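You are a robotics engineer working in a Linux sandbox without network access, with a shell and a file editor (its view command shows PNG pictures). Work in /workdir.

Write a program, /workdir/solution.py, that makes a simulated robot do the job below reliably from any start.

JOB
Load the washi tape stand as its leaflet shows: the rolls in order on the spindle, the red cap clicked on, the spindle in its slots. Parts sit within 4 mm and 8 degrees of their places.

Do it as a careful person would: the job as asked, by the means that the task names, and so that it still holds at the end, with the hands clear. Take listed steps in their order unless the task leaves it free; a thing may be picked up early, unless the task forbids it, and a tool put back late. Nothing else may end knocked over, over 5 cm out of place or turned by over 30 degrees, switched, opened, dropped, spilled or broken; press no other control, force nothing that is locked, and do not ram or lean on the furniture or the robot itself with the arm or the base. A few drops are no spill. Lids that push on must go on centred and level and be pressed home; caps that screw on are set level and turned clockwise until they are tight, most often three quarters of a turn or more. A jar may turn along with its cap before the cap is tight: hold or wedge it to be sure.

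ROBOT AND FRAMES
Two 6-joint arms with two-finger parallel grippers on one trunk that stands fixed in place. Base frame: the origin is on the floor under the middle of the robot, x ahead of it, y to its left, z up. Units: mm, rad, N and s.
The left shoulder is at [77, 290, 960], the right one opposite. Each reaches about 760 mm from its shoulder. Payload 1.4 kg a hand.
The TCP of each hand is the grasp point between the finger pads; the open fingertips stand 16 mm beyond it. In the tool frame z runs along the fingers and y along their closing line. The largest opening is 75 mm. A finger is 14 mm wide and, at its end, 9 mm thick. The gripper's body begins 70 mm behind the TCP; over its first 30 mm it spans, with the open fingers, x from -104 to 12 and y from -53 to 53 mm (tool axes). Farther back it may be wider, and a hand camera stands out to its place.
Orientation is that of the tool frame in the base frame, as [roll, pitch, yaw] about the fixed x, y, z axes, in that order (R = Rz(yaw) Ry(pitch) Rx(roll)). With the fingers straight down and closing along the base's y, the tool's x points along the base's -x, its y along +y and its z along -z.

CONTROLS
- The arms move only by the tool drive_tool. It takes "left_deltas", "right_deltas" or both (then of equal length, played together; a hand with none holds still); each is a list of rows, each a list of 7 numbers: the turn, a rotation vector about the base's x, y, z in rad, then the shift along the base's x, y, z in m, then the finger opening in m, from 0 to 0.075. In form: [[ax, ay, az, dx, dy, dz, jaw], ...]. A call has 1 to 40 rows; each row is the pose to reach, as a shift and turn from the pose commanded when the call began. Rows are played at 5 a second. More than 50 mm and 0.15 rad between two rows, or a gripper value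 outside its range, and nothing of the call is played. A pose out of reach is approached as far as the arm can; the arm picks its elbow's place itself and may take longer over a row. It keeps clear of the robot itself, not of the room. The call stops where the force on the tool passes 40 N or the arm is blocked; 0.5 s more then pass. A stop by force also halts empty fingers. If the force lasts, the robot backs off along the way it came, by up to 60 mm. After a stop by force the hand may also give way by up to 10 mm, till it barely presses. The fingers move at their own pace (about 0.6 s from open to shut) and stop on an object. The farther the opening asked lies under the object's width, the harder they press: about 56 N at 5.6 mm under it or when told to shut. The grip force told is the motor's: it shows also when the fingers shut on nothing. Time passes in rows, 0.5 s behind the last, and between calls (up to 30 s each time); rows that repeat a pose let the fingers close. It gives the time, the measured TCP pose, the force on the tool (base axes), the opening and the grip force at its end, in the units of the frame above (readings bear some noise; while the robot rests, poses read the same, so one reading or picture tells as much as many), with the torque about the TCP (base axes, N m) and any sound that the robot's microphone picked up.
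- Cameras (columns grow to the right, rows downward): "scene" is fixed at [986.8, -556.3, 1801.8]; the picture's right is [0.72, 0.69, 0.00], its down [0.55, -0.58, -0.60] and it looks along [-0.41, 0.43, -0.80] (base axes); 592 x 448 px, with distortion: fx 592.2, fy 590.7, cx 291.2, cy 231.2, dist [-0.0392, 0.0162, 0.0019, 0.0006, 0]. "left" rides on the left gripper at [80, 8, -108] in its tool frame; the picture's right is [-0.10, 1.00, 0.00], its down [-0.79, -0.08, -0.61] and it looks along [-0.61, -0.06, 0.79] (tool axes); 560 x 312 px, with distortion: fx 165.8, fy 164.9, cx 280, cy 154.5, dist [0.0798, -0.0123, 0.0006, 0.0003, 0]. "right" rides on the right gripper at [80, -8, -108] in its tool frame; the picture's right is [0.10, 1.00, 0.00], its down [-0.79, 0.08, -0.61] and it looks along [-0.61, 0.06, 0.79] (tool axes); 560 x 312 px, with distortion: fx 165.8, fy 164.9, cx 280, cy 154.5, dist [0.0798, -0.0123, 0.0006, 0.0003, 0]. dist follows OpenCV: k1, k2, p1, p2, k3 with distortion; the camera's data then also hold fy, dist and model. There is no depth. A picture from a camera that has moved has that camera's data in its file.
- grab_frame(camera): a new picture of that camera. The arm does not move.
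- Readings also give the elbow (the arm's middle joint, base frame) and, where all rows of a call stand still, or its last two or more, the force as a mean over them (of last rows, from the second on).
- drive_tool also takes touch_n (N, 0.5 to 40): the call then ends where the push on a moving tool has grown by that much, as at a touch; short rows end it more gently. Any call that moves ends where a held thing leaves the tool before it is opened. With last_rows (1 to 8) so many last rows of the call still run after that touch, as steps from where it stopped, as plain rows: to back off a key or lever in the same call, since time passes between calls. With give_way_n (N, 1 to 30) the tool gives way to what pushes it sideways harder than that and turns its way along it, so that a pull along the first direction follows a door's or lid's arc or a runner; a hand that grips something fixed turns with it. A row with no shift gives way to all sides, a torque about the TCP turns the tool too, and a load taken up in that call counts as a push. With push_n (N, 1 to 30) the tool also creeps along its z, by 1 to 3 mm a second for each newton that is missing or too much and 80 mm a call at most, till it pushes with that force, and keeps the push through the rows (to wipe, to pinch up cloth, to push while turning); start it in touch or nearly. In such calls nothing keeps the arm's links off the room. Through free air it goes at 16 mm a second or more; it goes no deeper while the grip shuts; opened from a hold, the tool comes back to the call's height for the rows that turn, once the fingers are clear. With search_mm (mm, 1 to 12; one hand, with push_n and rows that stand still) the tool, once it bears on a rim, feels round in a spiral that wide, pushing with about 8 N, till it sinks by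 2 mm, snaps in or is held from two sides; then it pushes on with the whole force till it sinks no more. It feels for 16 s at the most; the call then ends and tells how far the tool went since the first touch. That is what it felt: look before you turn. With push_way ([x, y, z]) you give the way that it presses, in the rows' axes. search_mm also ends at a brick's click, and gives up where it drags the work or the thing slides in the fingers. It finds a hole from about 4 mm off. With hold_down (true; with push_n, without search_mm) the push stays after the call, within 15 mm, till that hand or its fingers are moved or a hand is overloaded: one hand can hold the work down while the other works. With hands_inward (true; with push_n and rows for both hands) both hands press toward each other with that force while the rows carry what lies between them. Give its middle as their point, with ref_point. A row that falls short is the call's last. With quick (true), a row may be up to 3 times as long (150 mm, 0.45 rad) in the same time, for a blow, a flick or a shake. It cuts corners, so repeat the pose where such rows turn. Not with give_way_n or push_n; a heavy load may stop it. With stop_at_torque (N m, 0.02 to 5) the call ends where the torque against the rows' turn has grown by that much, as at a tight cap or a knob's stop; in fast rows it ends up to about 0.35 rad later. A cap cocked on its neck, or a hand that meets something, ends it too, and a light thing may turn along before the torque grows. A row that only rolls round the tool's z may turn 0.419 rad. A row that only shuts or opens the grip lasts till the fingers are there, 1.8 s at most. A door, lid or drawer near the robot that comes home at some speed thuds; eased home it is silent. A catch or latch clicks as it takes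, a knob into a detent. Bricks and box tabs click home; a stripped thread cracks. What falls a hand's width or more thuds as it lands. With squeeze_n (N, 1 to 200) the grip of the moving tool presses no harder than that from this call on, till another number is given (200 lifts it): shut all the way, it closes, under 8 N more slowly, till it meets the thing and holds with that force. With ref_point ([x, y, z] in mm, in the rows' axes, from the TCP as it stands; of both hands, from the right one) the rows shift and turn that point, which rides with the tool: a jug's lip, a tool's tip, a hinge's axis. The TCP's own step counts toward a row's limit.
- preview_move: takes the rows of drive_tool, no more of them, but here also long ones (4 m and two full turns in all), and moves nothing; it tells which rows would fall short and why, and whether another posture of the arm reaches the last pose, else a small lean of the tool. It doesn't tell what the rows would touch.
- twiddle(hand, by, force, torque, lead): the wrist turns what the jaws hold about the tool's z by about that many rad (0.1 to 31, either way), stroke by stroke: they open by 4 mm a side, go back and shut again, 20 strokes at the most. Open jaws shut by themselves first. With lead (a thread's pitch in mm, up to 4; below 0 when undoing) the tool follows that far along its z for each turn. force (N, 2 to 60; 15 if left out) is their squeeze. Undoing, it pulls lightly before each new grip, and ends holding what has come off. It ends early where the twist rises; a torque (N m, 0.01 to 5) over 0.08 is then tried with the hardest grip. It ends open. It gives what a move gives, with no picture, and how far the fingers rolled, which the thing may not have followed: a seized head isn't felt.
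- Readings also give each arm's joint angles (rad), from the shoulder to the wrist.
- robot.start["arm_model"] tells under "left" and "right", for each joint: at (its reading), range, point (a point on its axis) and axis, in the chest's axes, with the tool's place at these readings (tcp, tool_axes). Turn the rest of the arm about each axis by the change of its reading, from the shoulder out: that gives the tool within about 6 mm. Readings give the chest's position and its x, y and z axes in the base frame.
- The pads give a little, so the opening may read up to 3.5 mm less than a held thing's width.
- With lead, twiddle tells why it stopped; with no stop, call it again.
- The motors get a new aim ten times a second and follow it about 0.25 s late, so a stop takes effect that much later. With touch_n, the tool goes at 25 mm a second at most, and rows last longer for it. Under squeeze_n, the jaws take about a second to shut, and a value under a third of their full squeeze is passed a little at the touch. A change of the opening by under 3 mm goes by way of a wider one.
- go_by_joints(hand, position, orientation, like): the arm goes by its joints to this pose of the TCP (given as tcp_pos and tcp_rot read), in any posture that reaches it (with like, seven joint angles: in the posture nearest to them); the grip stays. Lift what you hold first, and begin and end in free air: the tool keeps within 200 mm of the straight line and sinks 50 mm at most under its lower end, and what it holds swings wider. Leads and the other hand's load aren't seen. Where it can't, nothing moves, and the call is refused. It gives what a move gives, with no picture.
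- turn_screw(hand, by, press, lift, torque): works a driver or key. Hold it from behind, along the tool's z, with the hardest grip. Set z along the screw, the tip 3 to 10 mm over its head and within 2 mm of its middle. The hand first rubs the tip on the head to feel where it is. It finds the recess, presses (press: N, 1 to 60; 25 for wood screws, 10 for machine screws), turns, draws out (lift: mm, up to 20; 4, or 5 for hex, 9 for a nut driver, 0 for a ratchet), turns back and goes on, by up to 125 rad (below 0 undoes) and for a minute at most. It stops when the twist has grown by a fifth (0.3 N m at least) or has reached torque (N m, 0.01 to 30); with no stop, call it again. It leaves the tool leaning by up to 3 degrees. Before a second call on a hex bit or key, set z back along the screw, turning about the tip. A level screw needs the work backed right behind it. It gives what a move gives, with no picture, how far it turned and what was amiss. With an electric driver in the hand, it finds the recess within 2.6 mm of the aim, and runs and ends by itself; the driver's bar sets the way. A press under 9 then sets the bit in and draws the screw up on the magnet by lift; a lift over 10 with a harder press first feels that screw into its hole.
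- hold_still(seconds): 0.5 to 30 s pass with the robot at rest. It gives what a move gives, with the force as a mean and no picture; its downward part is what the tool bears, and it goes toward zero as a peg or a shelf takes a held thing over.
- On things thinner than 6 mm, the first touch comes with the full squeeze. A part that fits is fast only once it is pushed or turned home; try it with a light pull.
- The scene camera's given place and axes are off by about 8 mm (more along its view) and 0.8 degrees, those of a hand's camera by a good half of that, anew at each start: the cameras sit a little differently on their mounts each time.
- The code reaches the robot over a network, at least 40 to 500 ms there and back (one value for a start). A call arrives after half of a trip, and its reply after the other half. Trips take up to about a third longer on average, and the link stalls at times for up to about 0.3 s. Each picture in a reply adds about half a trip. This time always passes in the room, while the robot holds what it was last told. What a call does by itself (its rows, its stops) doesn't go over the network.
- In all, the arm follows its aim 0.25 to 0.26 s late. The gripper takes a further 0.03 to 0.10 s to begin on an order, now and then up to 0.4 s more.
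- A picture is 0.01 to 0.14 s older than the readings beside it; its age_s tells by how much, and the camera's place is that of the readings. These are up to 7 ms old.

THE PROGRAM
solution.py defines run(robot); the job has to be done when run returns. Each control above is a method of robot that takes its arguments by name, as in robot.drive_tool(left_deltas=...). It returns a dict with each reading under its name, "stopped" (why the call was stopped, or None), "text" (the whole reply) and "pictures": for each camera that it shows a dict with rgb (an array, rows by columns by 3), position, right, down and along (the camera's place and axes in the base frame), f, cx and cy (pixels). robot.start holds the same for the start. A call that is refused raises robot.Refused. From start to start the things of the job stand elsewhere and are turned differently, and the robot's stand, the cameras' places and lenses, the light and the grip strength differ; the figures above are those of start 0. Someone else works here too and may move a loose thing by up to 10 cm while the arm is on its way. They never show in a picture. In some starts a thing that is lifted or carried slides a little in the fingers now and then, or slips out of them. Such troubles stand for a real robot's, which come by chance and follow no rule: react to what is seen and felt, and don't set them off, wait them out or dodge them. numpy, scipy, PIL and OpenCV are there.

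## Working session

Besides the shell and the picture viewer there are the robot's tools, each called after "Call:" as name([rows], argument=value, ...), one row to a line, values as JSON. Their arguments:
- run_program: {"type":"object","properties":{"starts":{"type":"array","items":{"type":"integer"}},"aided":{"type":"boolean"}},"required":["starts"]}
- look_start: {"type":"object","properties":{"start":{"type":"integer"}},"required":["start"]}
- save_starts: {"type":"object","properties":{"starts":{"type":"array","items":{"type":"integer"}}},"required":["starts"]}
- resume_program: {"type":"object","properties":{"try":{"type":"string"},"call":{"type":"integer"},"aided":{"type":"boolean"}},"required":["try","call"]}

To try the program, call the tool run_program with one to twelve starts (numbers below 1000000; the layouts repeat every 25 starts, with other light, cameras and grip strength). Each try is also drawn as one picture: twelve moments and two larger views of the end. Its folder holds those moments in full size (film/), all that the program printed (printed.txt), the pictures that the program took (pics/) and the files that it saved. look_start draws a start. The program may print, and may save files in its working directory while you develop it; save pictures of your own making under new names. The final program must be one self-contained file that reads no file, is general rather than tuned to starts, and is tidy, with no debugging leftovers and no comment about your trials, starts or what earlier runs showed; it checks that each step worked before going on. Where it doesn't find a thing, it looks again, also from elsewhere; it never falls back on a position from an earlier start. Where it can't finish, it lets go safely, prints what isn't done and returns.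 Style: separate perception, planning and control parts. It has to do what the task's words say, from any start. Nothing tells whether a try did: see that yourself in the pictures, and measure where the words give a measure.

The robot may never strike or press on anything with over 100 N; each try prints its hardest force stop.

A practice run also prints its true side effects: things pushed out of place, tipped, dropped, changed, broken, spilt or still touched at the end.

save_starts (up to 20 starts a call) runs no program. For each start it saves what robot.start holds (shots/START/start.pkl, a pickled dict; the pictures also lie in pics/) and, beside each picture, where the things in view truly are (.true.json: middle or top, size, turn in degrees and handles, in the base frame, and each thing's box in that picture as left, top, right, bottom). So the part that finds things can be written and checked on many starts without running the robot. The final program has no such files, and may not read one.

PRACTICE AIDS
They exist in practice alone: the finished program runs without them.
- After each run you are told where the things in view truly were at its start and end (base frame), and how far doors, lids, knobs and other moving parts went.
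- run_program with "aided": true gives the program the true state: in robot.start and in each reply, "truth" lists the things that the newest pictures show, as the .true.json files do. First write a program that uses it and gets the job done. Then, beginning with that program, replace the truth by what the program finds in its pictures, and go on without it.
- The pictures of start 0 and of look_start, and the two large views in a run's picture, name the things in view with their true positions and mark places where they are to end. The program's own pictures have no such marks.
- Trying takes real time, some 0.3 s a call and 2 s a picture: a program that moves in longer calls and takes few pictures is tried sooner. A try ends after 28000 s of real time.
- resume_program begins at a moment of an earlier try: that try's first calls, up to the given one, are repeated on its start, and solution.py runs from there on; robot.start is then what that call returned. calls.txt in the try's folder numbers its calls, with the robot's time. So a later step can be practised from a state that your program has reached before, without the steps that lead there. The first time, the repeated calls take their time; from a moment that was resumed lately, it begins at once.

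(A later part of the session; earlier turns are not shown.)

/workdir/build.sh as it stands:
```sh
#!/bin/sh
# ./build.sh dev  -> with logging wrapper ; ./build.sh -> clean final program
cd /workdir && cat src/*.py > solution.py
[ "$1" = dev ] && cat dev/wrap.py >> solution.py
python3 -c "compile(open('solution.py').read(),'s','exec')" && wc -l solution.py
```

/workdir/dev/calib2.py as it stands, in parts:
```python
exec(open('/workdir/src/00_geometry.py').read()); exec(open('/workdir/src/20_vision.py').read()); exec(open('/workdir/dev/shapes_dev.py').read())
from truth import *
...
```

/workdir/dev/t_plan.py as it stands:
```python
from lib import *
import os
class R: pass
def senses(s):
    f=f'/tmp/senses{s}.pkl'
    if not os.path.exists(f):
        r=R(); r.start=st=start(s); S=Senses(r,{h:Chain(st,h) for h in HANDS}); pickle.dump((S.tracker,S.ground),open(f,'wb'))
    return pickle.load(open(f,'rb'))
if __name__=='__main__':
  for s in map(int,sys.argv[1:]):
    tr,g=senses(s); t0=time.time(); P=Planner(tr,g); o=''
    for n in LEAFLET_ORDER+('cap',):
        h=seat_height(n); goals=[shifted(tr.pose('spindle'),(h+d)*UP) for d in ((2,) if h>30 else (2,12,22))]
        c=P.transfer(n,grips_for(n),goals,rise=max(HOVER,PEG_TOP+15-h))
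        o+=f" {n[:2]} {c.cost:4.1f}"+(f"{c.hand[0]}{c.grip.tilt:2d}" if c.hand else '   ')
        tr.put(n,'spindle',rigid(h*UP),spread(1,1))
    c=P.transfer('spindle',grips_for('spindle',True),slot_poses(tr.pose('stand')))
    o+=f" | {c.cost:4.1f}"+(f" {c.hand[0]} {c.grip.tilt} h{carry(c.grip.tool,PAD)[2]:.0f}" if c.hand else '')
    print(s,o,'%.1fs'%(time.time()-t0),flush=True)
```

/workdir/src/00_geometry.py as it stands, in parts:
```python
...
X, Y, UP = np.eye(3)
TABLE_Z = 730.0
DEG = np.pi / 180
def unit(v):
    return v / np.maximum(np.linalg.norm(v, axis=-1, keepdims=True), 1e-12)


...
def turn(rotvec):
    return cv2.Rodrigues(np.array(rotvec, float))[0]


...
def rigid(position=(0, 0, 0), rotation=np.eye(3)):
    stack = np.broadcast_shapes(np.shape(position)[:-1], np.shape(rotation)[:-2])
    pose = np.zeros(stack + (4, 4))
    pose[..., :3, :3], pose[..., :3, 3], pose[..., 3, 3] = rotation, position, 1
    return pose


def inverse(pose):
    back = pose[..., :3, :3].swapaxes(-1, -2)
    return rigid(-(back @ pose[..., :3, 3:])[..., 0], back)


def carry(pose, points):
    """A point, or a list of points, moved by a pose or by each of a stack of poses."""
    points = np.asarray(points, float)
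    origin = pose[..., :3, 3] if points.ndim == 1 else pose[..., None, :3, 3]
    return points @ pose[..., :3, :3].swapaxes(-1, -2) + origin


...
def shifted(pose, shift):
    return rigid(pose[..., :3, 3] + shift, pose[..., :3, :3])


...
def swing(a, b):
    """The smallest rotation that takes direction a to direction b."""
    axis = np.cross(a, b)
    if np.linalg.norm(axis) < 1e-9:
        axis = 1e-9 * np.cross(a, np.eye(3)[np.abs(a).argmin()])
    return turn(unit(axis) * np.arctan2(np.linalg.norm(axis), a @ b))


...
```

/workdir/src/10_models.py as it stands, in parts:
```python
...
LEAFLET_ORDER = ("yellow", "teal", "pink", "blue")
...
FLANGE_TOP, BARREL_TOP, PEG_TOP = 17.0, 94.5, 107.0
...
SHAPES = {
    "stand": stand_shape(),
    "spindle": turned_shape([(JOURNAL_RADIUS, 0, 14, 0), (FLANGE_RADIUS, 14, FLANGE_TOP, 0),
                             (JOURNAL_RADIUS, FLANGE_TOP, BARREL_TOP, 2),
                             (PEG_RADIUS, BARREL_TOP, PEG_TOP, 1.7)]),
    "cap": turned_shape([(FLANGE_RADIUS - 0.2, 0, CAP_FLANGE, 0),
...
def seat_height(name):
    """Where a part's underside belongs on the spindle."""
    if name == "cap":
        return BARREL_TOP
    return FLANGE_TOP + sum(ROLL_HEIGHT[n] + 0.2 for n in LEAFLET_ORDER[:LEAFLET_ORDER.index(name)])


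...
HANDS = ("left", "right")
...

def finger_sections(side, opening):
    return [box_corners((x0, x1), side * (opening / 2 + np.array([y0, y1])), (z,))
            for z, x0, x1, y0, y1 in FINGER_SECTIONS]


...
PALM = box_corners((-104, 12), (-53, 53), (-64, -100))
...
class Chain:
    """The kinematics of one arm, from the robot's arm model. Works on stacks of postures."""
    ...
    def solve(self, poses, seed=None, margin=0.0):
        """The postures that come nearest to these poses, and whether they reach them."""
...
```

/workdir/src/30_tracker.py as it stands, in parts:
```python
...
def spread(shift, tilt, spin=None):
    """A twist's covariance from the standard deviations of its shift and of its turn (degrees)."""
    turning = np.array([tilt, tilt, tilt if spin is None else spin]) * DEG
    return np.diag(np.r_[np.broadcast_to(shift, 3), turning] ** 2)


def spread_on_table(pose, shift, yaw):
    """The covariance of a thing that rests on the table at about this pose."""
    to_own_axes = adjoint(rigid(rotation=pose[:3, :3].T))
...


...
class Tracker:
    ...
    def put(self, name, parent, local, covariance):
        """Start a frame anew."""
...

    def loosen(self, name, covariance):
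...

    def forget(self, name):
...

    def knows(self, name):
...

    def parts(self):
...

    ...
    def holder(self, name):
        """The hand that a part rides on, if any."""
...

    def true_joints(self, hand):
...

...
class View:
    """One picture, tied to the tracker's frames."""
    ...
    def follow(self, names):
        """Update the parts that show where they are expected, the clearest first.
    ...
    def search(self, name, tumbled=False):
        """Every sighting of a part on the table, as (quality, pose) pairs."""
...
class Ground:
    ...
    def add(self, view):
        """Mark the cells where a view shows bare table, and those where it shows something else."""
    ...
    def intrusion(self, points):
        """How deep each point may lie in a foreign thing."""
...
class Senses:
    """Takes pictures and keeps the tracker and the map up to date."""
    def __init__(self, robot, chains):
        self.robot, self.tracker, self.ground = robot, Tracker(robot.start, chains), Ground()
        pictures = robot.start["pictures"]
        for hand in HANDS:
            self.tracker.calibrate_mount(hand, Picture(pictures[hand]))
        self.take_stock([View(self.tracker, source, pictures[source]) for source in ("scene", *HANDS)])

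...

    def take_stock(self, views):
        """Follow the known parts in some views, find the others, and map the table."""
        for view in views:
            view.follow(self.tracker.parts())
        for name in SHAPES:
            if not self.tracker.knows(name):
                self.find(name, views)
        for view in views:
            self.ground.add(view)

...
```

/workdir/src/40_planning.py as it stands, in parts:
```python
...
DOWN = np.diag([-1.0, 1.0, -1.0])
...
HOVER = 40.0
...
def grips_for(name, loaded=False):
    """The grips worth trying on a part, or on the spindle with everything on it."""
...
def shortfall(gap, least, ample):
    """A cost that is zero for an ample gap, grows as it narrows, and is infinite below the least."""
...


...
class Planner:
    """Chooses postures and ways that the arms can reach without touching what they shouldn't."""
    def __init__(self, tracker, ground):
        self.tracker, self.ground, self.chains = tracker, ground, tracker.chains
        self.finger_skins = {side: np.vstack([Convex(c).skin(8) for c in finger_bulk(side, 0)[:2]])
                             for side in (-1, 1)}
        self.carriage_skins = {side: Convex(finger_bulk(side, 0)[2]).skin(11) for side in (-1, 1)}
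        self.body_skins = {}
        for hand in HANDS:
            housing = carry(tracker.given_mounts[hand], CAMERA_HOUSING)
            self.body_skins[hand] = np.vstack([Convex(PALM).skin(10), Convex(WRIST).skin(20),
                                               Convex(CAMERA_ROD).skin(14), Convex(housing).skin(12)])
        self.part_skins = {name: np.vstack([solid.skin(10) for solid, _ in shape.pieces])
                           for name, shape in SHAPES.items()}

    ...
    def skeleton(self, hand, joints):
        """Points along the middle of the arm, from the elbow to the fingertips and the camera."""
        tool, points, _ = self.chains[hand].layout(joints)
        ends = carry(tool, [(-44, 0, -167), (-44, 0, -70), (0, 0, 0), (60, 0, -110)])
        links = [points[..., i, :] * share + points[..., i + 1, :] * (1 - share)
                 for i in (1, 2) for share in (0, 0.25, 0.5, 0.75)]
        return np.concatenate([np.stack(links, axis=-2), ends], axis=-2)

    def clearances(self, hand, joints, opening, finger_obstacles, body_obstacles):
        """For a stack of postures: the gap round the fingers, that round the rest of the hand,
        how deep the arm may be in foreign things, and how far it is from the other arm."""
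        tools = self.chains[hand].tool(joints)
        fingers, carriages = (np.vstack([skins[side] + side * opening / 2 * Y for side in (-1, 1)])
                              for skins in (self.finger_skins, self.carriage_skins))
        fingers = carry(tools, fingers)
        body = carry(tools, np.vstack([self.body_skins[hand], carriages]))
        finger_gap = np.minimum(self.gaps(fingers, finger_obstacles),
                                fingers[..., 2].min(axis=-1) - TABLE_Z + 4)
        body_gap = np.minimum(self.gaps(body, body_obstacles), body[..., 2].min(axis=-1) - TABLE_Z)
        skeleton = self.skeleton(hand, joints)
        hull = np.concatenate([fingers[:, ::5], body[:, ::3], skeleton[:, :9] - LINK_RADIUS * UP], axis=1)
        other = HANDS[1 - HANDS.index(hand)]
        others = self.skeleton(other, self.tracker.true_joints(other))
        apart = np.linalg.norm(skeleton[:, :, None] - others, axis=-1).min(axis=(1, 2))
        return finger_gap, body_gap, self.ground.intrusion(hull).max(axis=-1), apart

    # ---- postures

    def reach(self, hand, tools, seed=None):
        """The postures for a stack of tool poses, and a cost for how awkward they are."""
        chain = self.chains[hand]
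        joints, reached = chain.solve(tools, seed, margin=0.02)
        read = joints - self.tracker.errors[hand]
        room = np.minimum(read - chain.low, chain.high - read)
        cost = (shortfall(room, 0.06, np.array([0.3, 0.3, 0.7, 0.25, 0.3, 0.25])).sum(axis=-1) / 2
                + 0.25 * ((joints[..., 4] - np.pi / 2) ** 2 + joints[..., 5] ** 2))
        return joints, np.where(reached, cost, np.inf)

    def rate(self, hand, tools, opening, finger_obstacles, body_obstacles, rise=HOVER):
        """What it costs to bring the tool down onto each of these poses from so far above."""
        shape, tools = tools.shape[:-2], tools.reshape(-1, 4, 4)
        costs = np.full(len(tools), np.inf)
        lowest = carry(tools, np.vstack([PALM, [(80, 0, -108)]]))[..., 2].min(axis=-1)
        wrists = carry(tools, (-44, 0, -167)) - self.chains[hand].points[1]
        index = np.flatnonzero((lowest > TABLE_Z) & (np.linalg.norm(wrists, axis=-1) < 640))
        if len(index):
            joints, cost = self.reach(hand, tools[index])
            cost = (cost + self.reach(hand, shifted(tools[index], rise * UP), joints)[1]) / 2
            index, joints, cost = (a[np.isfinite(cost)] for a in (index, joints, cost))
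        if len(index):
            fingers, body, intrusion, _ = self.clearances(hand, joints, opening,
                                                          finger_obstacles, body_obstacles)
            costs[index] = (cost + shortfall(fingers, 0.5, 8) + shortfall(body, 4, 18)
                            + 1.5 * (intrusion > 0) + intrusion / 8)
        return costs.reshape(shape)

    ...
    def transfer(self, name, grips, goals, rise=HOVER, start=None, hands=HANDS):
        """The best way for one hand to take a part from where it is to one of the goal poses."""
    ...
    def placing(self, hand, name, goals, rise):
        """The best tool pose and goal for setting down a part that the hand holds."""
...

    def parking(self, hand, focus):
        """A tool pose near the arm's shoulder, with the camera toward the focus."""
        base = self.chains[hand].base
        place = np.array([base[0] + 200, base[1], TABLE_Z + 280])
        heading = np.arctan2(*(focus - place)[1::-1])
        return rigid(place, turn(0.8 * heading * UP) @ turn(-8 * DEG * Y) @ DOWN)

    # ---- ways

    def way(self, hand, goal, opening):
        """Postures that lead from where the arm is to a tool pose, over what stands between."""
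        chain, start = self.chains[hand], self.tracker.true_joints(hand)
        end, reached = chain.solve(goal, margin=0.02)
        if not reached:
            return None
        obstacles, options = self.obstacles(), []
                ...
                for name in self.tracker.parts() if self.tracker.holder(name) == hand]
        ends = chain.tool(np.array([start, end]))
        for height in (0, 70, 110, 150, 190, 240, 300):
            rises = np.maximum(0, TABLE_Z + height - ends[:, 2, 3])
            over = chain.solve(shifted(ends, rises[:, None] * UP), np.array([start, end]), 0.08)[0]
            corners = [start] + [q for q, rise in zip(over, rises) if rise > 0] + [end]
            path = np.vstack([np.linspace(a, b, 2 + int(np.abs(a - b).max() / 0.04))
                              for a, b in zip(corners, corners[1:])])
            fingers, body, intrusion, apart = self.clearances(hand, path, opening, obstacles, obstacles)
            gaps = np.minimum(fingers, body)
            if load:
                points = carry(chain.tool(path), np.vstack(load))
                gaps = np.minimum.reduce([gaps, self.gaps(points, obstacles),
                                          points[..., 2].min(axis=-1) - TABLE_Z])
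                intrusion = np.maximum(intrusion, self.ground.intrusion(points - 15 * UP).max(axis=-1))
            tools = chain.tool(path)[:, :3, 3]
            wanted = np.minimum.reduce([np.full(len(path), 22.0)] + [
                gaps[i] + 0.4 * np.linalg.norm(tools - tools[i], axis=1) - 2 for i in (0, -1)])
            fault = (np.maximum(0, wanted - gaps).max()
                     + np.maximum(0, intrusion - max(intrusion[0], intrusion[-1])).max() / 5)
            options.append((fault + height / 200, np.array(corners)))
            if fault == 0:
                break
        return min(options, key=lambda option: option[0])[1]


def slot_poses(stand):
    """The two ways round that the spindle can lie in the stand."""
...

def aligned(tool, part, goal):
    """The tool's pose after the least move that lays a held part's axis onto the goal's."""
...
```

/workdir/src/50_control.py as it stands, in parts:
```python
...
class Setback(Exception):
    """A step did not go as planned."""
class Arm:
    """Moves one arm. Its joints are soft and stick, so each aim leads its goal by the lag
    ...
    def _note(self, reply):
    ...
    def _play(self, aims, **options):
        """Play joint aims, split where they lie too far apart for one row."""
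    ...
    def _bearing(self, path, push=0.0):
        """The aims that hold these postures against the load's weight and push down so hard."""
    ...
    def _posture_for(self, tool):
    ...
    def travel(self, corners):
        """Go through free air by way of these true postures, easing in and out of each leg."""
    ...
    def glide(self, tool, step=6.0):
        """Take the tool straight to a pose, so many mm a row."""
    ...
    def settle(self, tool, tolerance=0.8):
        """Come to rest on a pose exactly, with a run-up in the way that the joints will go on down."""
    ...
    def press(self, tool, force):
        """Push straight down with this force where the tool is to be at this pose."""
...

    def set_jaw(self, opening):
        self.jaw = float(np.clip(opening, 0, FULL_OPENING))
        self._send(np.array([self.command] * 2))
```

```bash
cd /workdir && python3 - <<'E'
p='/workdir/src/40_planning.py'; s=open(p).read()
s=s.replace('''        other = HANDS[1 - HANDS.index(hand)]
        others = self.skeleton(other, self.tracker.true_joints(other))
        apart = np.linalg.norm(skeleton[:, :, None] - others, axis=-1).min(axis=(1, 2))
        return finger_gap, body_gap, self.ground.intrusion(hull).max(axis=-1), apart
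''','''        return finger_gap, body_gap, self.ground.intrusion(hull).max(axis=-1)

    def room_from_robot(self, hand, joints):
        """How far the hand stays outside the zones that the robot guards round its trunk, its
        own shoulder and the other arm when that is parked."""
        skeleton = self.skeleton(hand, joints - self.tracker.errors[hand])
        camera, shoulder = skeleton[:, -1], self.chains[hand].points[1]
        trunk = np.maximum(skeleton[:, 8:, 0] - 195, skeleton[:, 8:, 2] - shoulder[2] + 40).min(axis=1)
        own = np.maximum(np.linalg.norm((camera - self.chains[hand].base)[:, :2], axis=1) - 115,
                         camera[:, 2] - shoulder[2] - 70)
        other = other_hand(hand)
        parked = self.skeleton(other, self.chains[other].solve(self.parking(other))[0])
        apart = np.linalg.norm(skeleton[:, :, None] - parked, axis=-1).min(axis=(1, 2)) - 150
        return np.minimum.reduce([trunk, own, apart / 3])
''')
s=s.replace('''that round the rest of the hand,
        how deep the arm may be in foreign things, and how far it is from the other arm."""''','''that round the rest of the hand,
        and how deep the arm may be in foreign things."""''')
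s=s.replace("(0, 0, 0), (60, 0, -110)]","(0, 0, 0), (80, 0, -108)]")
s=s.replace('''            fingers, body, intrusion, _ = self.clearances(hand, joints, opening,
                                                          finger_obstacles, body_obstacles)
            costs[index] = (cost + shortfall(fingers, 0.5, 8) + shortfall(body, 4, 18)
                            + 1.5 * (intrusion > 0) + intrusion / 8)
''','''            fingers, body, intrusion = self.clearances(hand, joints, opening,
                                                       finger_obstacles, body_obstacles)
            costs[index] = (cost + shortfall(fingers, 0.5, 8) + shortfall(body, 4, 18)
                            + shortfall(self.room_from_robot(hand, joints), 0, 25)
                            + 1.5 * (intrusion > 0) + intrusion / 8)
        for failed in self.failures[hand]:
            near = np.linalg.norm(carry(tools, PALM[[0, -1]]) - carry(failed, PALM[[0, -1]]), axis=-1)
            costs += 2.5 * np.clip(1.5 - near.max(axis=-1) / 50, 0, 1)
''')
s=s.replace('''        self.finger_skins =''','''        self.failures = {hand: [] for hand in HANDS}
        self.finger_skins =''',1)
s=s.replace("fingers, body, intrusion, apart = self","fingers, body, intrusion = self")
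s=s.replace('''            fault = (np.maximum(0, wanted - gaps).max()
''','''            room = self.room_from_robot(hand, path)
            fault = (np.maximum(0, wanted - gaps).max()
                     + np.maximum(0, min(10, room[0], room[-1]) - room).max() / 2
''')
a=s.index('    def parking('); b=s.index('    # ---- ways')
s=s[:a]+'''    def parking(self, hand):
        """A tool pose high up near the arm's shoulder, with the camera toward the work."""
        base = self.chains[hand].base
        inward = -np.sign(base[1]) * 35 * DEG
        return rigid((base[0] + 180, 1.05 * base[1], TABLE_Z + 285),
                     turn(inward * UP) @ turn(-8 * DEG * Y) @ DOWN)

'''+s[b:]
open(p,'w').write(s)
p='/workdir/src/10_models.py'; s=open(p).read()
s=s.replace('''def finger_sections(''','''def other_hand(hand):
    return HANDS[1 - HANDS.index(hand)]


def finger_sections(''')
open(p,'w').write(s)
p='/workdir/src/50_control.py'; s=open(p).read()
s=s.replace('''    def set_jaw(self''','''    def anchor(self):
        """After a stop the commanded pose is uncertain: give it anew, in free air."""
        if not self.command_known:
            pose = self.chain.tool(self.joints)
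            try:
                self._note(self.robot.go_by_joints(
                    hand=self.hand, position=pose[:3, 3].tolist(),
                    orientation=Rotation.from_matrix(pose[:3, :3]).as_euler("xyz").tolist()))
            except self.robot.Refused:
                return
            self.command, self.command_known = pose, True

    def set_jaw(self''')
open(p,'w').write(s)
p='/workdir/src/30_tracker.py'; s=open(p).read()
a=s.index('    def take_stock(self')
s=s[:a]+'''    def look(self, *sources):
        """The names of the parts that new pictures show where they are expected."""
        return {name for source in sources for name in self.view(source).follow(self.tracker.parts())}

    def take_stock(self, views):
        """Follow the known parts in some views, drop those that are gone, and search for them."""
        tracker = self.tracker
        seen = {name for view in views for name in view.follow(tracker.parts())}
        for name in tracker.parts():
            riders = tracker.riders(name) if tracker.knows(name) else []
            if not seen.intersection(riders) and any(view.matches[rider].conspicuous()
                                                     for view in views for rider in riders):
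                tracker.forget(name)
        for tumbled in (False, True):
            for name in SHAPES:
                if not tracker.knows(name):
                    self.find(name, views, tumbled)

    def survey(self, views=None):
        views = views or [self.view(source) for source in ("scene", *HANDS)]
        self.take_stock(views)
        for view in views:
            self.ground.add(view)

    def find(self, name, views, tumbled):
        """Search the views for a part on the table. Tells whether it was found."""
        for view in views:
            quality, pose = max(view.search(name, tumbled), key=lambda s: s[0], default=(0, None))
            if quality > 0.65:
                self.tracker.put(name, None, pose, spread_on_table(pose, 30, 10))
                for other in [view] + [v for v in views if v is not view]:
                    other.follow([name])
                return True
        return False
'''
s=s.replace('''        self.take_stock([View(self.tracker, source, pictures[source]) for source in ("scene", *HANDS)])''','''        self.survey([View(self.tracker, source, pictures[source]) for source in ("scene", *HANDS)])''')
open(p,'w').write(s)
p='/workdir/src/20_vision.py'; s=open(p).read()
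s+='''
    def conspicuous(self):
        """Whether the shape could hardly be overlooked if it were there."""
        return self.in_view > 0.4 and self.pixels > 60
'''
open(p,'w').write(s)
E
cat > src/60_job.py <<'E'


# ======================================================================================
# The job
# ======================================================================================

class Job:
    MOST_SETBACKS = 8

    def __init__(self, robot):
        chains = {hand: Chain(robot.start, hand) for hand in HANDS}
        self.senses = Senses(robot, chains)
        self.tracker, self.look = self.senses.tracker, self.senses.look
        self.planner = Planner(self.tracker, self.senses.ground)
        self.arms = {hand: Arm(robot, hand, self.tracker) for hand in HANDS}

    def run(self):
        for attempt in range(self.MOST_SETBACKS):
            try:
                if attempt:
                    self.recover()
                return self.work()
            except Setback as setback:
                print("Setback:", setback)

    def work(self):
        for name in (*LEAFLET_ORDER, "cap"):
            if self.tracker.parent.get(name) != "spindle":
                self.thread(name)
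        self.lay_in()

    def recover(self):
        for hand, arm in self.arms.items():
            held = [name for name in self.tracker.parts() if self.tracker.parent[name] == hand]
            if held and arm.opening < 10:
                self.tracker.forget(held.pop())
            if not held and arm.jaw == 0:
                arm.set_jaw(60)
            if arm.tool()[2, 3] < TABLE_Z + 150:
                arm.glide(shifted(arm.tool(), (TABLE_Z + 150 - arm.tool()[2, 3]) * UP), 12)
            arm.anchor()
        self.senses.survey()
        if len(self.tracker.parts()) < len(SHAPES):
            for hand in HANDS:
                self.park(hand)
            self.senses.survey()
        if len(self.tracker.parts()) < len(SHAPES):
            raise Setback("something is missing")

    def go(self, hand, tool):
        arm = self.arms[hand]
        way = self.planner.way(hand, tool, max(arm.opening, arm.jaw))
        if way is None:
            raise Setback("no way")
        arm.travel(way)

    def park(self, hand):
        tool = self.planner.parking(hand)
        if np.linalg.norm(self.arms[hand].tool()[:3, 3] - tool[:3, 3]) > 40:
            self.go(hand, tool)

    def expect(self, sources, *names):
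        seen = self.look(*sources)
        for name in names:
            if not seen.intersection([name] if name != "spindle" else self.tracker.riders(name)):
                raise Setback(f"the {name} is not where it should be")

    def pick(self, name, choice):
        hand, grip, tracker = choice.hand, choice.grip, self.tracker
        arm = self.arms[hand]
        self.park(other_hand(hand))
        planned = tracker.pose(name)
        top = max(carry(tracker.pose(n), SHAPES[n].corners)[:, 2].max() for n in tracker.riders(name))
        rise = max(25, top + 28 - choice.pick[2, 3])
        arm.jaw = grip.opening
        self.go(hand, shifted(choice.pick, (rise + 15) * UP))
        self.expect([hand], name)
        tool = aligned(choice.pick, planned, tracker.pose(name))
        arm.settle(shifted(tool, rise * UP), 1.5)
        self.expect([hand], name)
        arm.glide(aligned(choice.pick, planned, tracker.pose(name)))
        self.expect([hand], name)
        arm.set_jaw(0)
        if not -4.5 < arm.opening - grip.width < 2.5:
            raise Setback(f"missed {name}")
        held = tracker.pose(name, hand)
        axis = unit(held[:3, 2] * (1, 0, 1))
        held = rigid(held[:3, 3] * (1, 0, 1), swing(held[:3, 2], axis) @ held[:3, :3])
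        tracker.put(name, hand, held, spread(2, 2))
        arm.glide(shifted(arm.tool(), 25 * UP), 8)
        self.expect([hand], name)

    def line_up(self, hand, name, base, goal, height, tolerance):
        arm, tracker = self.arms[hand], self.tracker
        tracker.loosen(name, spread(2, 2))
        for turn_ in range(5):
            self.expect([hand] + ["scene"] * (turn_ == 0), name, base)
            tool = aligned(arm.tool(), tracker.pose(name), shifted(tracker.pose(base) @ goal, height * UP))
            if turn_ and np.linalg.norm((tool[:3, 3] - arm.tool()[:3, 3])[:2]) < tolerance:
                return shifted(tool, -height * UP)
            arm.settle(tool)
        raise Setback("can't line up")

    def thread(self, name):
        tracker, planner = self.tracker, self.planner
        seat = seat_height(name)
        drops = (0,) if name == "cap" else (2,) if seat > 30 else (2, 10, 18)
        goals = lambda: [tracker.pose("spindle") @ rigid((seat + drop) * UP) for drop in drops]
        rise = max(HOVER, PEG_TOP + 15 - seat)
        if tracker.holder(name) is None:
            choice = planner.transfer(name, grips_for(name), goals(), rise)
            if choice.hand is None:
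                raise Setback("no plan")
            self.pick(name, choice)
        hand = tracker.holder(name)
        arm = self.arms[hand]
        _, tool, goal = planner.placing(hand, name, goals(), rise)
        goal = inverse(tracker.pose("spindle")) @ goal
        self.go(hand, shifted(tool, (PEG_TOP + 22 - goal[2, 3]) * UP))
        tool = self.line_up(hand, name, "spindle", goal, PEG_TOP + 4 - goal[2, 3], 1.0 if name == "cap" else 1.5)
        if name == "cap":
            arm.glide(shifted(tool, 4 * UP), 3)
            self.look(hand)
            for force in (3, 6, 10, 14, 18, 23, 28, 34):
                arm.press(tool, force)
                self.look(hand)
                if "click" in arm.reply["text"]:
                    break
            arm._play(np.array([arm._bearing(arm._posture_for(tool))] * 3))
        else:
            arm.glide(shifted(tool, (BARREL_TOP - 10 - goal[2, 3]) * UP), 4)
            self.expect([hand], name, "spindle")
            arm.glide(tool)
        arm.set_jaw(arm.opening + 15)
        tracker.put(name, "spindle", rigid(seat * UP), spread((1, 1, 0.5), 0.7))
        tracker.loosen("spindle", spread_on_table(tracker.pose("spindle"), 2, 0))
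        arm.glide(shifted(arm.tool(), (PEG_TOP + 25 - seat) * UP), 12)
        self.expect([hand], name)

    def lay_in(self):
        tracker, planner = self.tracker, self.planner
        if tracker.holder("spindle") is None:
            choice = planner.transfer("spindle", grips_for("spindle", True), slot_poses(tracker.pose("stand")))
            if choice.hand is None:
                raise Setback("no plan")
            self.pick("spindle", choice)
        hand = tracker.holder("spindle")
        arm = self.arms[hand]
        arm.weight = 1.0
        _, tool, goal = planner.placing(hand, "spindle", slot_poses(tracker.pose("stand")), HOVER)
        goal = inverse(tracker.pose("stand")) @ goal
        self.go(hand, shifted(tool, 60 * UP))
        tool = self.line_up(hand, "spindle", "stand", goal, 42, 1.5)
        arm.glide(shifted(tool, 2 * UP), 4)
        self.look(hand)
        arm.weight = 0.0
        arm.set_jaw(arm.opening + 15)
        tracker.put("spindle", "stand", goal, spread(2, 2))
        arm.glide(shifted(arm.tool(), 60 * UP), 10)
        self.look(hand)
        self.park(hand)
        self.look("scene")


def run(robot):
    Job(robot).run()
E
./build.sh dev; cd dev; rm -f /tmp/senses*; python3 t_plan.py 3 20
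```

```text
1705 solution.py
3  ye  0.1l20 te  0.0l20 pi  0.5l12 bl  0.3l 5 ca  0.0l12 |  0.9 r 62 h50 13.7s
20  ye  8.6r20 te  inf    pi  0.5l12 bl  0.1l12 ca  0.0l20 |  0.4 r -46 h50 12.8s
```

Call:
run_program(starts=[16,3,7,12,24,23], aided=true)

```text
start 16: the program ran to its end; ended at 382 s after 165 calls; force stops 0; side effects: none; picture: runs/011_start16/film.png
truly, at the start (base frame, mm): tape stand middle [596.0, 31.0, 761.0], turned 178.0 degrees; tape spindle middle [394.0, 75.0, 783.0], turned 89.0 degrees; yellow washi tape roll middle [347.0, -34.0, 737.0], turned -29.0 degrees; teal washi tape roll middle [468.0, -60.0, 742.0], turned 36.0 degrees; pink washi tape roll middle [497.0, 112.0, 737.0], turned 148.0 degrees; blue washi tape roll middle [362.0, 155.0, 740.0], turned 146.0 degrees; spindle cap middle [278.0, 80.0, 739.0], turned -86.0 degrees; tape stand leaflet middle [761.0, 178.0, 863.0], turned -43.0 degrees; carousel knob middle [636.0, -276.0, 743.0], turned -45.0 degrees
truly, at the end (base frame, mm): tape stand middle [596.0, 31.0, 761.0], turned 178.0 degrees; tape spindle middle [600.0, 32.0, 776.0], turned -92.0 degrees; yellow washi tape roll middle [627.0, 31.0, 775.0], turned 88.0 degrees; teal washi tape roll middle [607.0, 31.0, 775.0], turned 88.0 degrees; pink washi tape roll middle [586.0, 32.0, 775.0], turned -92.0 degrees; blue washi tape roll middle [568.0, 33.0, 775.0], turned -92.0 degrees; spindle cap middle [549.0, 33.0, 776.0], turned 88.0 degrees
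calls 166 pics 66 real 640 cpu 96 t 381.6

start 3: the program ran to its end; ended at 321 s after 164 calls; force stops 0; side effects: none; picture: runs/011_start3/film.png
truly, at the start (base frame, mm): tape stand middle [525.0, 16.0, 761.0], turned -44.0 degrees; tape spindle middle [502.0, 186.0, 783.0], turned -69.0 degrees; yellow washi tape roll middle [405.0, 209.0, 737.0], turned -1.0 degrees; teal washi tape roll middle [383.0, 41.0, 742.0], turned 175.0 degrees; pink washi tape roll middle [326.0, 107.0, 737.0], turned 78.0 degrees; blue washi tape roll middle [261.0, 186.0, 740.0], turned 77.0 degrees; spindle cap middle [341.0, 260.0, 739.0], turned -136.0 degrees; tape stand leaflet middle [653.0, 333.0, 863.0], turned -45.0 degrees; carousel knob middle [601.0, -170.0, 743.0], turned -45.0 degrees
truly, at the end (base frame, mm): tape stand middle [525.0, 16.0, 761.0], turned -44.0 degrees; tape spindle middle [527.0, 14.0, 776.0], turned 46.0 degrees; yellow washi tape roll middle [547.0, -5.0, 775.0], turned 46.0 degrees; teal washi tape roll middle [531.0, 10.0, 775.0], turned -134.0 degrees; pink washi tape roll middle [517.0, 23.0, 775.0], turned -134.0 degrees; blue washi tape roll middle [504.0, 36.0, 775.0], turned -134.0 degrees; spindle cap middle [490.0, 49.0, 776.0], turned -133.0 degrees; tape stand leaflet middle [653.0, 333.0, 863.0], turned -45.0 degrees
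calls 165 pics 66 real 572 cpu 86 t 320.9

start 7: the program ran to its end; ended at 462 s after 203 calls; force stops 0; side effects: wt cap is still touched; picture: runs/011_start7/film.png
truly, at the start (base frame, mm): tape stand middle [473.0, -34.0, 761.0], turned -90.0 degrees; tape spindle middle [466.0, 112.0, 783.0], turned 179.0 degrees; yellow washi tape roll middle [379.0, -153.0, 737.0], turned 113.0 degrees; teal washi tape roll middle [574.0, -151.0, 742.0], turned 85.0 degrees; pink washi tape roll middle [555.0, 107.0, 737.0], turned -99.0 degrees; blue washi tape roll middle [426.0, 197.0, 740.0], turned -47.0 degrees; spindle cap middle [382.0, 77.0, 739.0], turned 88.0 degrees; carousel knob middle [405.0, -295.0, 743.0], turned -90.0 degrees; bearing ring middle [400.0, -375.0, 734.0], turned -90.0 degrees; carousel turntable middle [565.0, -315.0, 786.0], turned -70.0 degrees
truly, at the end (base frame, mm): tape stand middle [473.0, -34.0, 761.0], turned -90.0 degrees; tape spindle middle [208.0, -343.0, 966.0], turned 158.0 degrees; yellow washi tape roll middle [192.0, -354.0, 945.0], turned 103.0 degrees; teal washi tape roll middle [204.0, -346.0, 960.0], turned 105.0 degrees; pink washi tape roll middle [215.0, -338.0, 974.0], turned -94.0 degrees; blue washi tape roll middle [224.0, -331.0, 987.0], turned -59.0 degrees; spindle cap middle [236.0, -323.0, 1003.0], turned 143.0 degrees; carousel knob middle [405.0, -295.0, 743.0], turned -90.0 degrees; bearing ring middle [400.0, -375.0, 734.0], turned -90.0 degrees; carousel foot middle [480.0, -510.0, 805.0], turned -90.0 degrees; carousel turntable middle [565.0, -315.0, 786.0], turned -70.0 degrees; yellow pen cup middle [420.0, -632.0, 774.0], turned -98.0 degrees
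Setback: the spindle is not where it should be
Setback: the spindle is not where it should be
Setback: the cap is not where it should be
Setback: the right arm stopped: stopped in row 5 (right hand): the arm was blocked; the commanded pose is now the measured one
Setback: the right arm stopped: stopped in row 5 (right hand): the arm was blocked; the commanded pose is now the measured one
Setback: something is missing
Setback: something is missing
Setback: something is missing
calls 204 pics 96 real 1006 cpu 203 t 394.7

start 12: the program ran to its end; ended at 445 s after 182 calls; force stops 0; side effects: wt cap is still touched; picture: runs/011_start12/film.png
truly, at the start (base frame, mm): tape stand middle [481.0, -42.0, 761.0], turned -45.0 degrees; tape spindle middle [371.0, 80.0, 783.0], turned 100.0 degrees; yellow washi tape roll middle [645.0, -55.0, 737.0], turned 106.0 degrees; teal washi tape roll middle [586.0, -115.0, 742.0], turned -157.0 degrees; pink washi tape roll middle [522.0, 184.0, 737.0], turned 108.0 degrees; blue washi tape roll middle [567.0, 79.0, 740.0], turned -30.0 degrees; spindle cap middle [444.0, -137.0, 739.0], turned -100.0 degrees
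truly, at the end (base frame, mm): tape stand middle [481.0, -42.0, 761.0], turned -45.0 degrees; tape spindle middle [237.0, -315.0, 948.0], turned 88.0 degrees; yellow washi tape roll middle [235.0, -317.0, 920.0], turned 113.0 degrees; teal washi tape roll middle [237.0, -315.0, 940.0], turned -119.0 degrees; pink washi tape roll middle [238.0, -315.0, 960.0], turned 87.0 degrees; blue washi tape roll middle [238.0, -314.0, 977.0], turned -54.0 degrees; spindle cap middle [240.0, -314.0, 999.0], turned -85.0 degrees
Setback: the right arm stopped: stopped in row 5 (right hand): the arm was blocked; the commanded pose is now the measured one
Setback: something is missing
Setback: something is missing
Setback: something is missing
Setback: something is missing
Setback: something is missing
Setback: something is missing
Setback: something is missing
calls 183 pics 94 real 1147 cpu 246 t 278.7

start 24: the program ran to its end; ended at 460 s after 177 calls; force stops 0; side effects: wt cap is still touched; picture: runs/011_start24/film.png
truly, at the start (base frame, mm): tape stand middle [427.0, 168.0, 761.0], turned -156.0 degrees; tape spindle middle [464.0, -16.0, 783.0], turned 95.0 degrees; yellow washi tape roll middle [392.0, -28.0, 737.0], turned -161.0 degrees; teal washi tape roll middle [463.0, -114.0, 742.0], turned -95.0 degrees; pink washi tape roll middle [545.0, -122.0, 737.0], turned -88.0 degrees; blue washi tape roll middle [553.0, 161.0, 740.0], turned 5.0 degrees; spindle cap middle [628.0, -83.0, 739.0], turned -124.0 degrees; yellow pen cup middle [420.0, -632.0, 774.0], turned -98.0 degrees; carousel foot middle [480.0, -510.0, 805.0], turned -90.0 degrees; bearing ring middle [400.0, -375.0, 734.0], turned -90.0 degrees; carousel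 knob middle [405.0, -295.0, 743.0], turned -90.0 degrees; blue pen cup middle [427.0, -735.0, 762.0], turned 5.0 degrees; teal pen cup middle [589.0, -638.0, 768.0], turned 82.0 degrees; carousel turntable middle [565.0, -315.0, 786.0], turned -70.0 degrees; red pen cup middle [579.0, -732.0, 780.0], turned -80.0 degrees
truly, at the end (base frame, mm): tape stand middle [427.0, 168.0, 761.0], turned -156.0 degrees; tape spindle middle [223.0, -325.0, 950.0], turned 102.0 degrees; yellow washi tape roll middle [214.0, -331.0, 924.0], turned -135.0 degrees; teal washi tape roll middle [221.0, -326.0, 942.0], turned -77.0 degrees; pink washi tape roll middle [227.0, -322.0, 960.0], turned -60.0 degrees; blue washi tape roll middle [233.0, -317.0, 976.0], turned -21.0 degrees; spindle cap middle [239.0, -313.0, 996.0], turned -113.0 degrees; carousel knob middle [405.0, -295.0, 743.0], turned -90.0 degrees; bearing ring middle [400.0, -375.0, 734.0], turned -90.0 degrees; carousel foot middle [480.0, -510.0, 805.0], turned -90.0 degrees; carousel turntable middle [565.0, -315.0, 786.0], turned -70.0 degrees; yellow pen cup middle [420.0, -632.0, 774.0], turned -98.0 degrees
Setback: the right arm stopped: stopped in row 5 (right hand): the arm was blocked; the commanded pose is now the measured one
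Setback: something is missing
Setback: something is missing
Setback: something is missing
Setback: something is missing
Setback: something is missing
Setback: something is missing
Setback: something is missing
calls 178 pics 94 real 1098 cpu 244 t 307.7

start 23: the program ran to its end; ended at 41 s after 13 calls; force stops 1, the hardest at 40 N; side effects: wt yellow is still touched; picture: runs/011_start23/film.png
truly, at the start (base frame, mm): tape stand middle [416.0, -27.0, 761.0], turned 130.0 degrees; tape spindle middle [594.0, -15.0, 783.0], turned -93.0 degrees; yellow washi tape roll middle [608.0, 110.0, 737.0], turned 4.0 degrees; teal washi tape roll middle [509.0, -221.0, 742.0], turned -97.0 degrees; pink washi tape roll middle [529.0, 70.0, 737.0], turned 166.0 degrees; blue washi tape roll middle [545.0, -134.0, 740.0], turned -37.0 degrees; spindle cap middle [323.0, 109.0, 739.0], turned 127.0 degrees; tape stand leaflet middle [704.0, 220.0, 863.0], turned -45.0 degrees; carousel knob middle [636.0, -276.0, 743.0], turned -45.0 degrees; bearing ring middle [689.0, -336.0, 734.0], turned -45.0 degrees
truly, at the end (base frame, mm): tape stand middle [416.0, -27.0, 761.0], turned 130.0 degrees; tape spindle middle [594.0, -15.0, 783.0], turned -93.0 degrees; yellow washi tape roll middle [550.0, 38.0, 829.0], turned -39.0 degrees; teal washi tape roll middle [509.0, -221.0, 742.0], turned -97.0 degrees; pink washi tape roll middle [529.0, 70.0, 737.0], turned 166.0 degrees; blue washi tape roll middle [545.0, -134.0, 740.0], turned -37.0 degrees; spindle cap middle [323.0, 109.0, 739.0], turned 127.0 degrees; tape stand leaflet middle [704.0, 220.0, 863.0], turned -45.0 degrees; carousel turntable middle [764.0, -177.0, 786.0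], turned -25.0 degrees; carousel knob middle [636.0, -276.0, 743.0], turned -45.0 degrees; bearing ring middle [689.0, -336.0, 734.0], turned -45.0 degrees
Setback: the left arm stopped: stopped in row 19 (left hand): the force on the tool passed its limit at 40 N (the readings are from after the stop); the commanded pose is now the measured one
Setback: the left arm can't reach there
Setback: the left arm can't reach there
Setback: the left arm can't reach there
Setback: the left arm can't reach there
Setback: the left arm can't reach there
Setback: the left arm can't reach there
Setback: the left arm can't reach there
calls 14 pics 4 real 69 cpu 17 t 41.3
```

```bash
cd /workdir; ls; wc -l src/*.py dev/*.py; ls runs | tail -20
```

```text
build.sh
dev
pics
runs
shots
solution.py
src
start0
   216 src/00_geometry.py
   194 src/10_models.py
   313 src/20_vision.py
   350 src/30_tracker.py
   259 src/40_planning.py
   148 src/50_control.py
   166 src/60_job.py
    94 dev/calib0.py
    25 dev/calib1.py
    51 dev/calib2.py
    59 dev/calib3.py
    26 dev/col.py
    10 dev/err1.py
    33 dev/err2.py
    27 dev/err3.py
    41 dev/exp_base.py
    31 dev/fing0.py
    52 dev/fing1.py
    38 dev/kin.py
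     6 dev/lib.py
     3 dev/mont2.py
    18 dev/montage.py
    16 dev/runlog.py
    24 dev/shapes_dev.py
     9 dev/t_basis.py
     5 dev/t_land.py
    20 dev/t_model.py
    19 dev/t_plan.py
    11 dev/t_probe.py
    14 dev/t_search.py
    18 dev/t_stiff.py
    19 dev/t_stock.py
    15 dev/t_track.py
     8 dev/truth.py
    59 dev/wrap.py
  2397 total
002_start1
004_start0
005_start0
006_start0
007_start25
008_start16
009_start12
009_start16
009_start3
009_start7
010_start3
011_start12
011_start16
011_start23
011_start24
011_start3
011_start7
```

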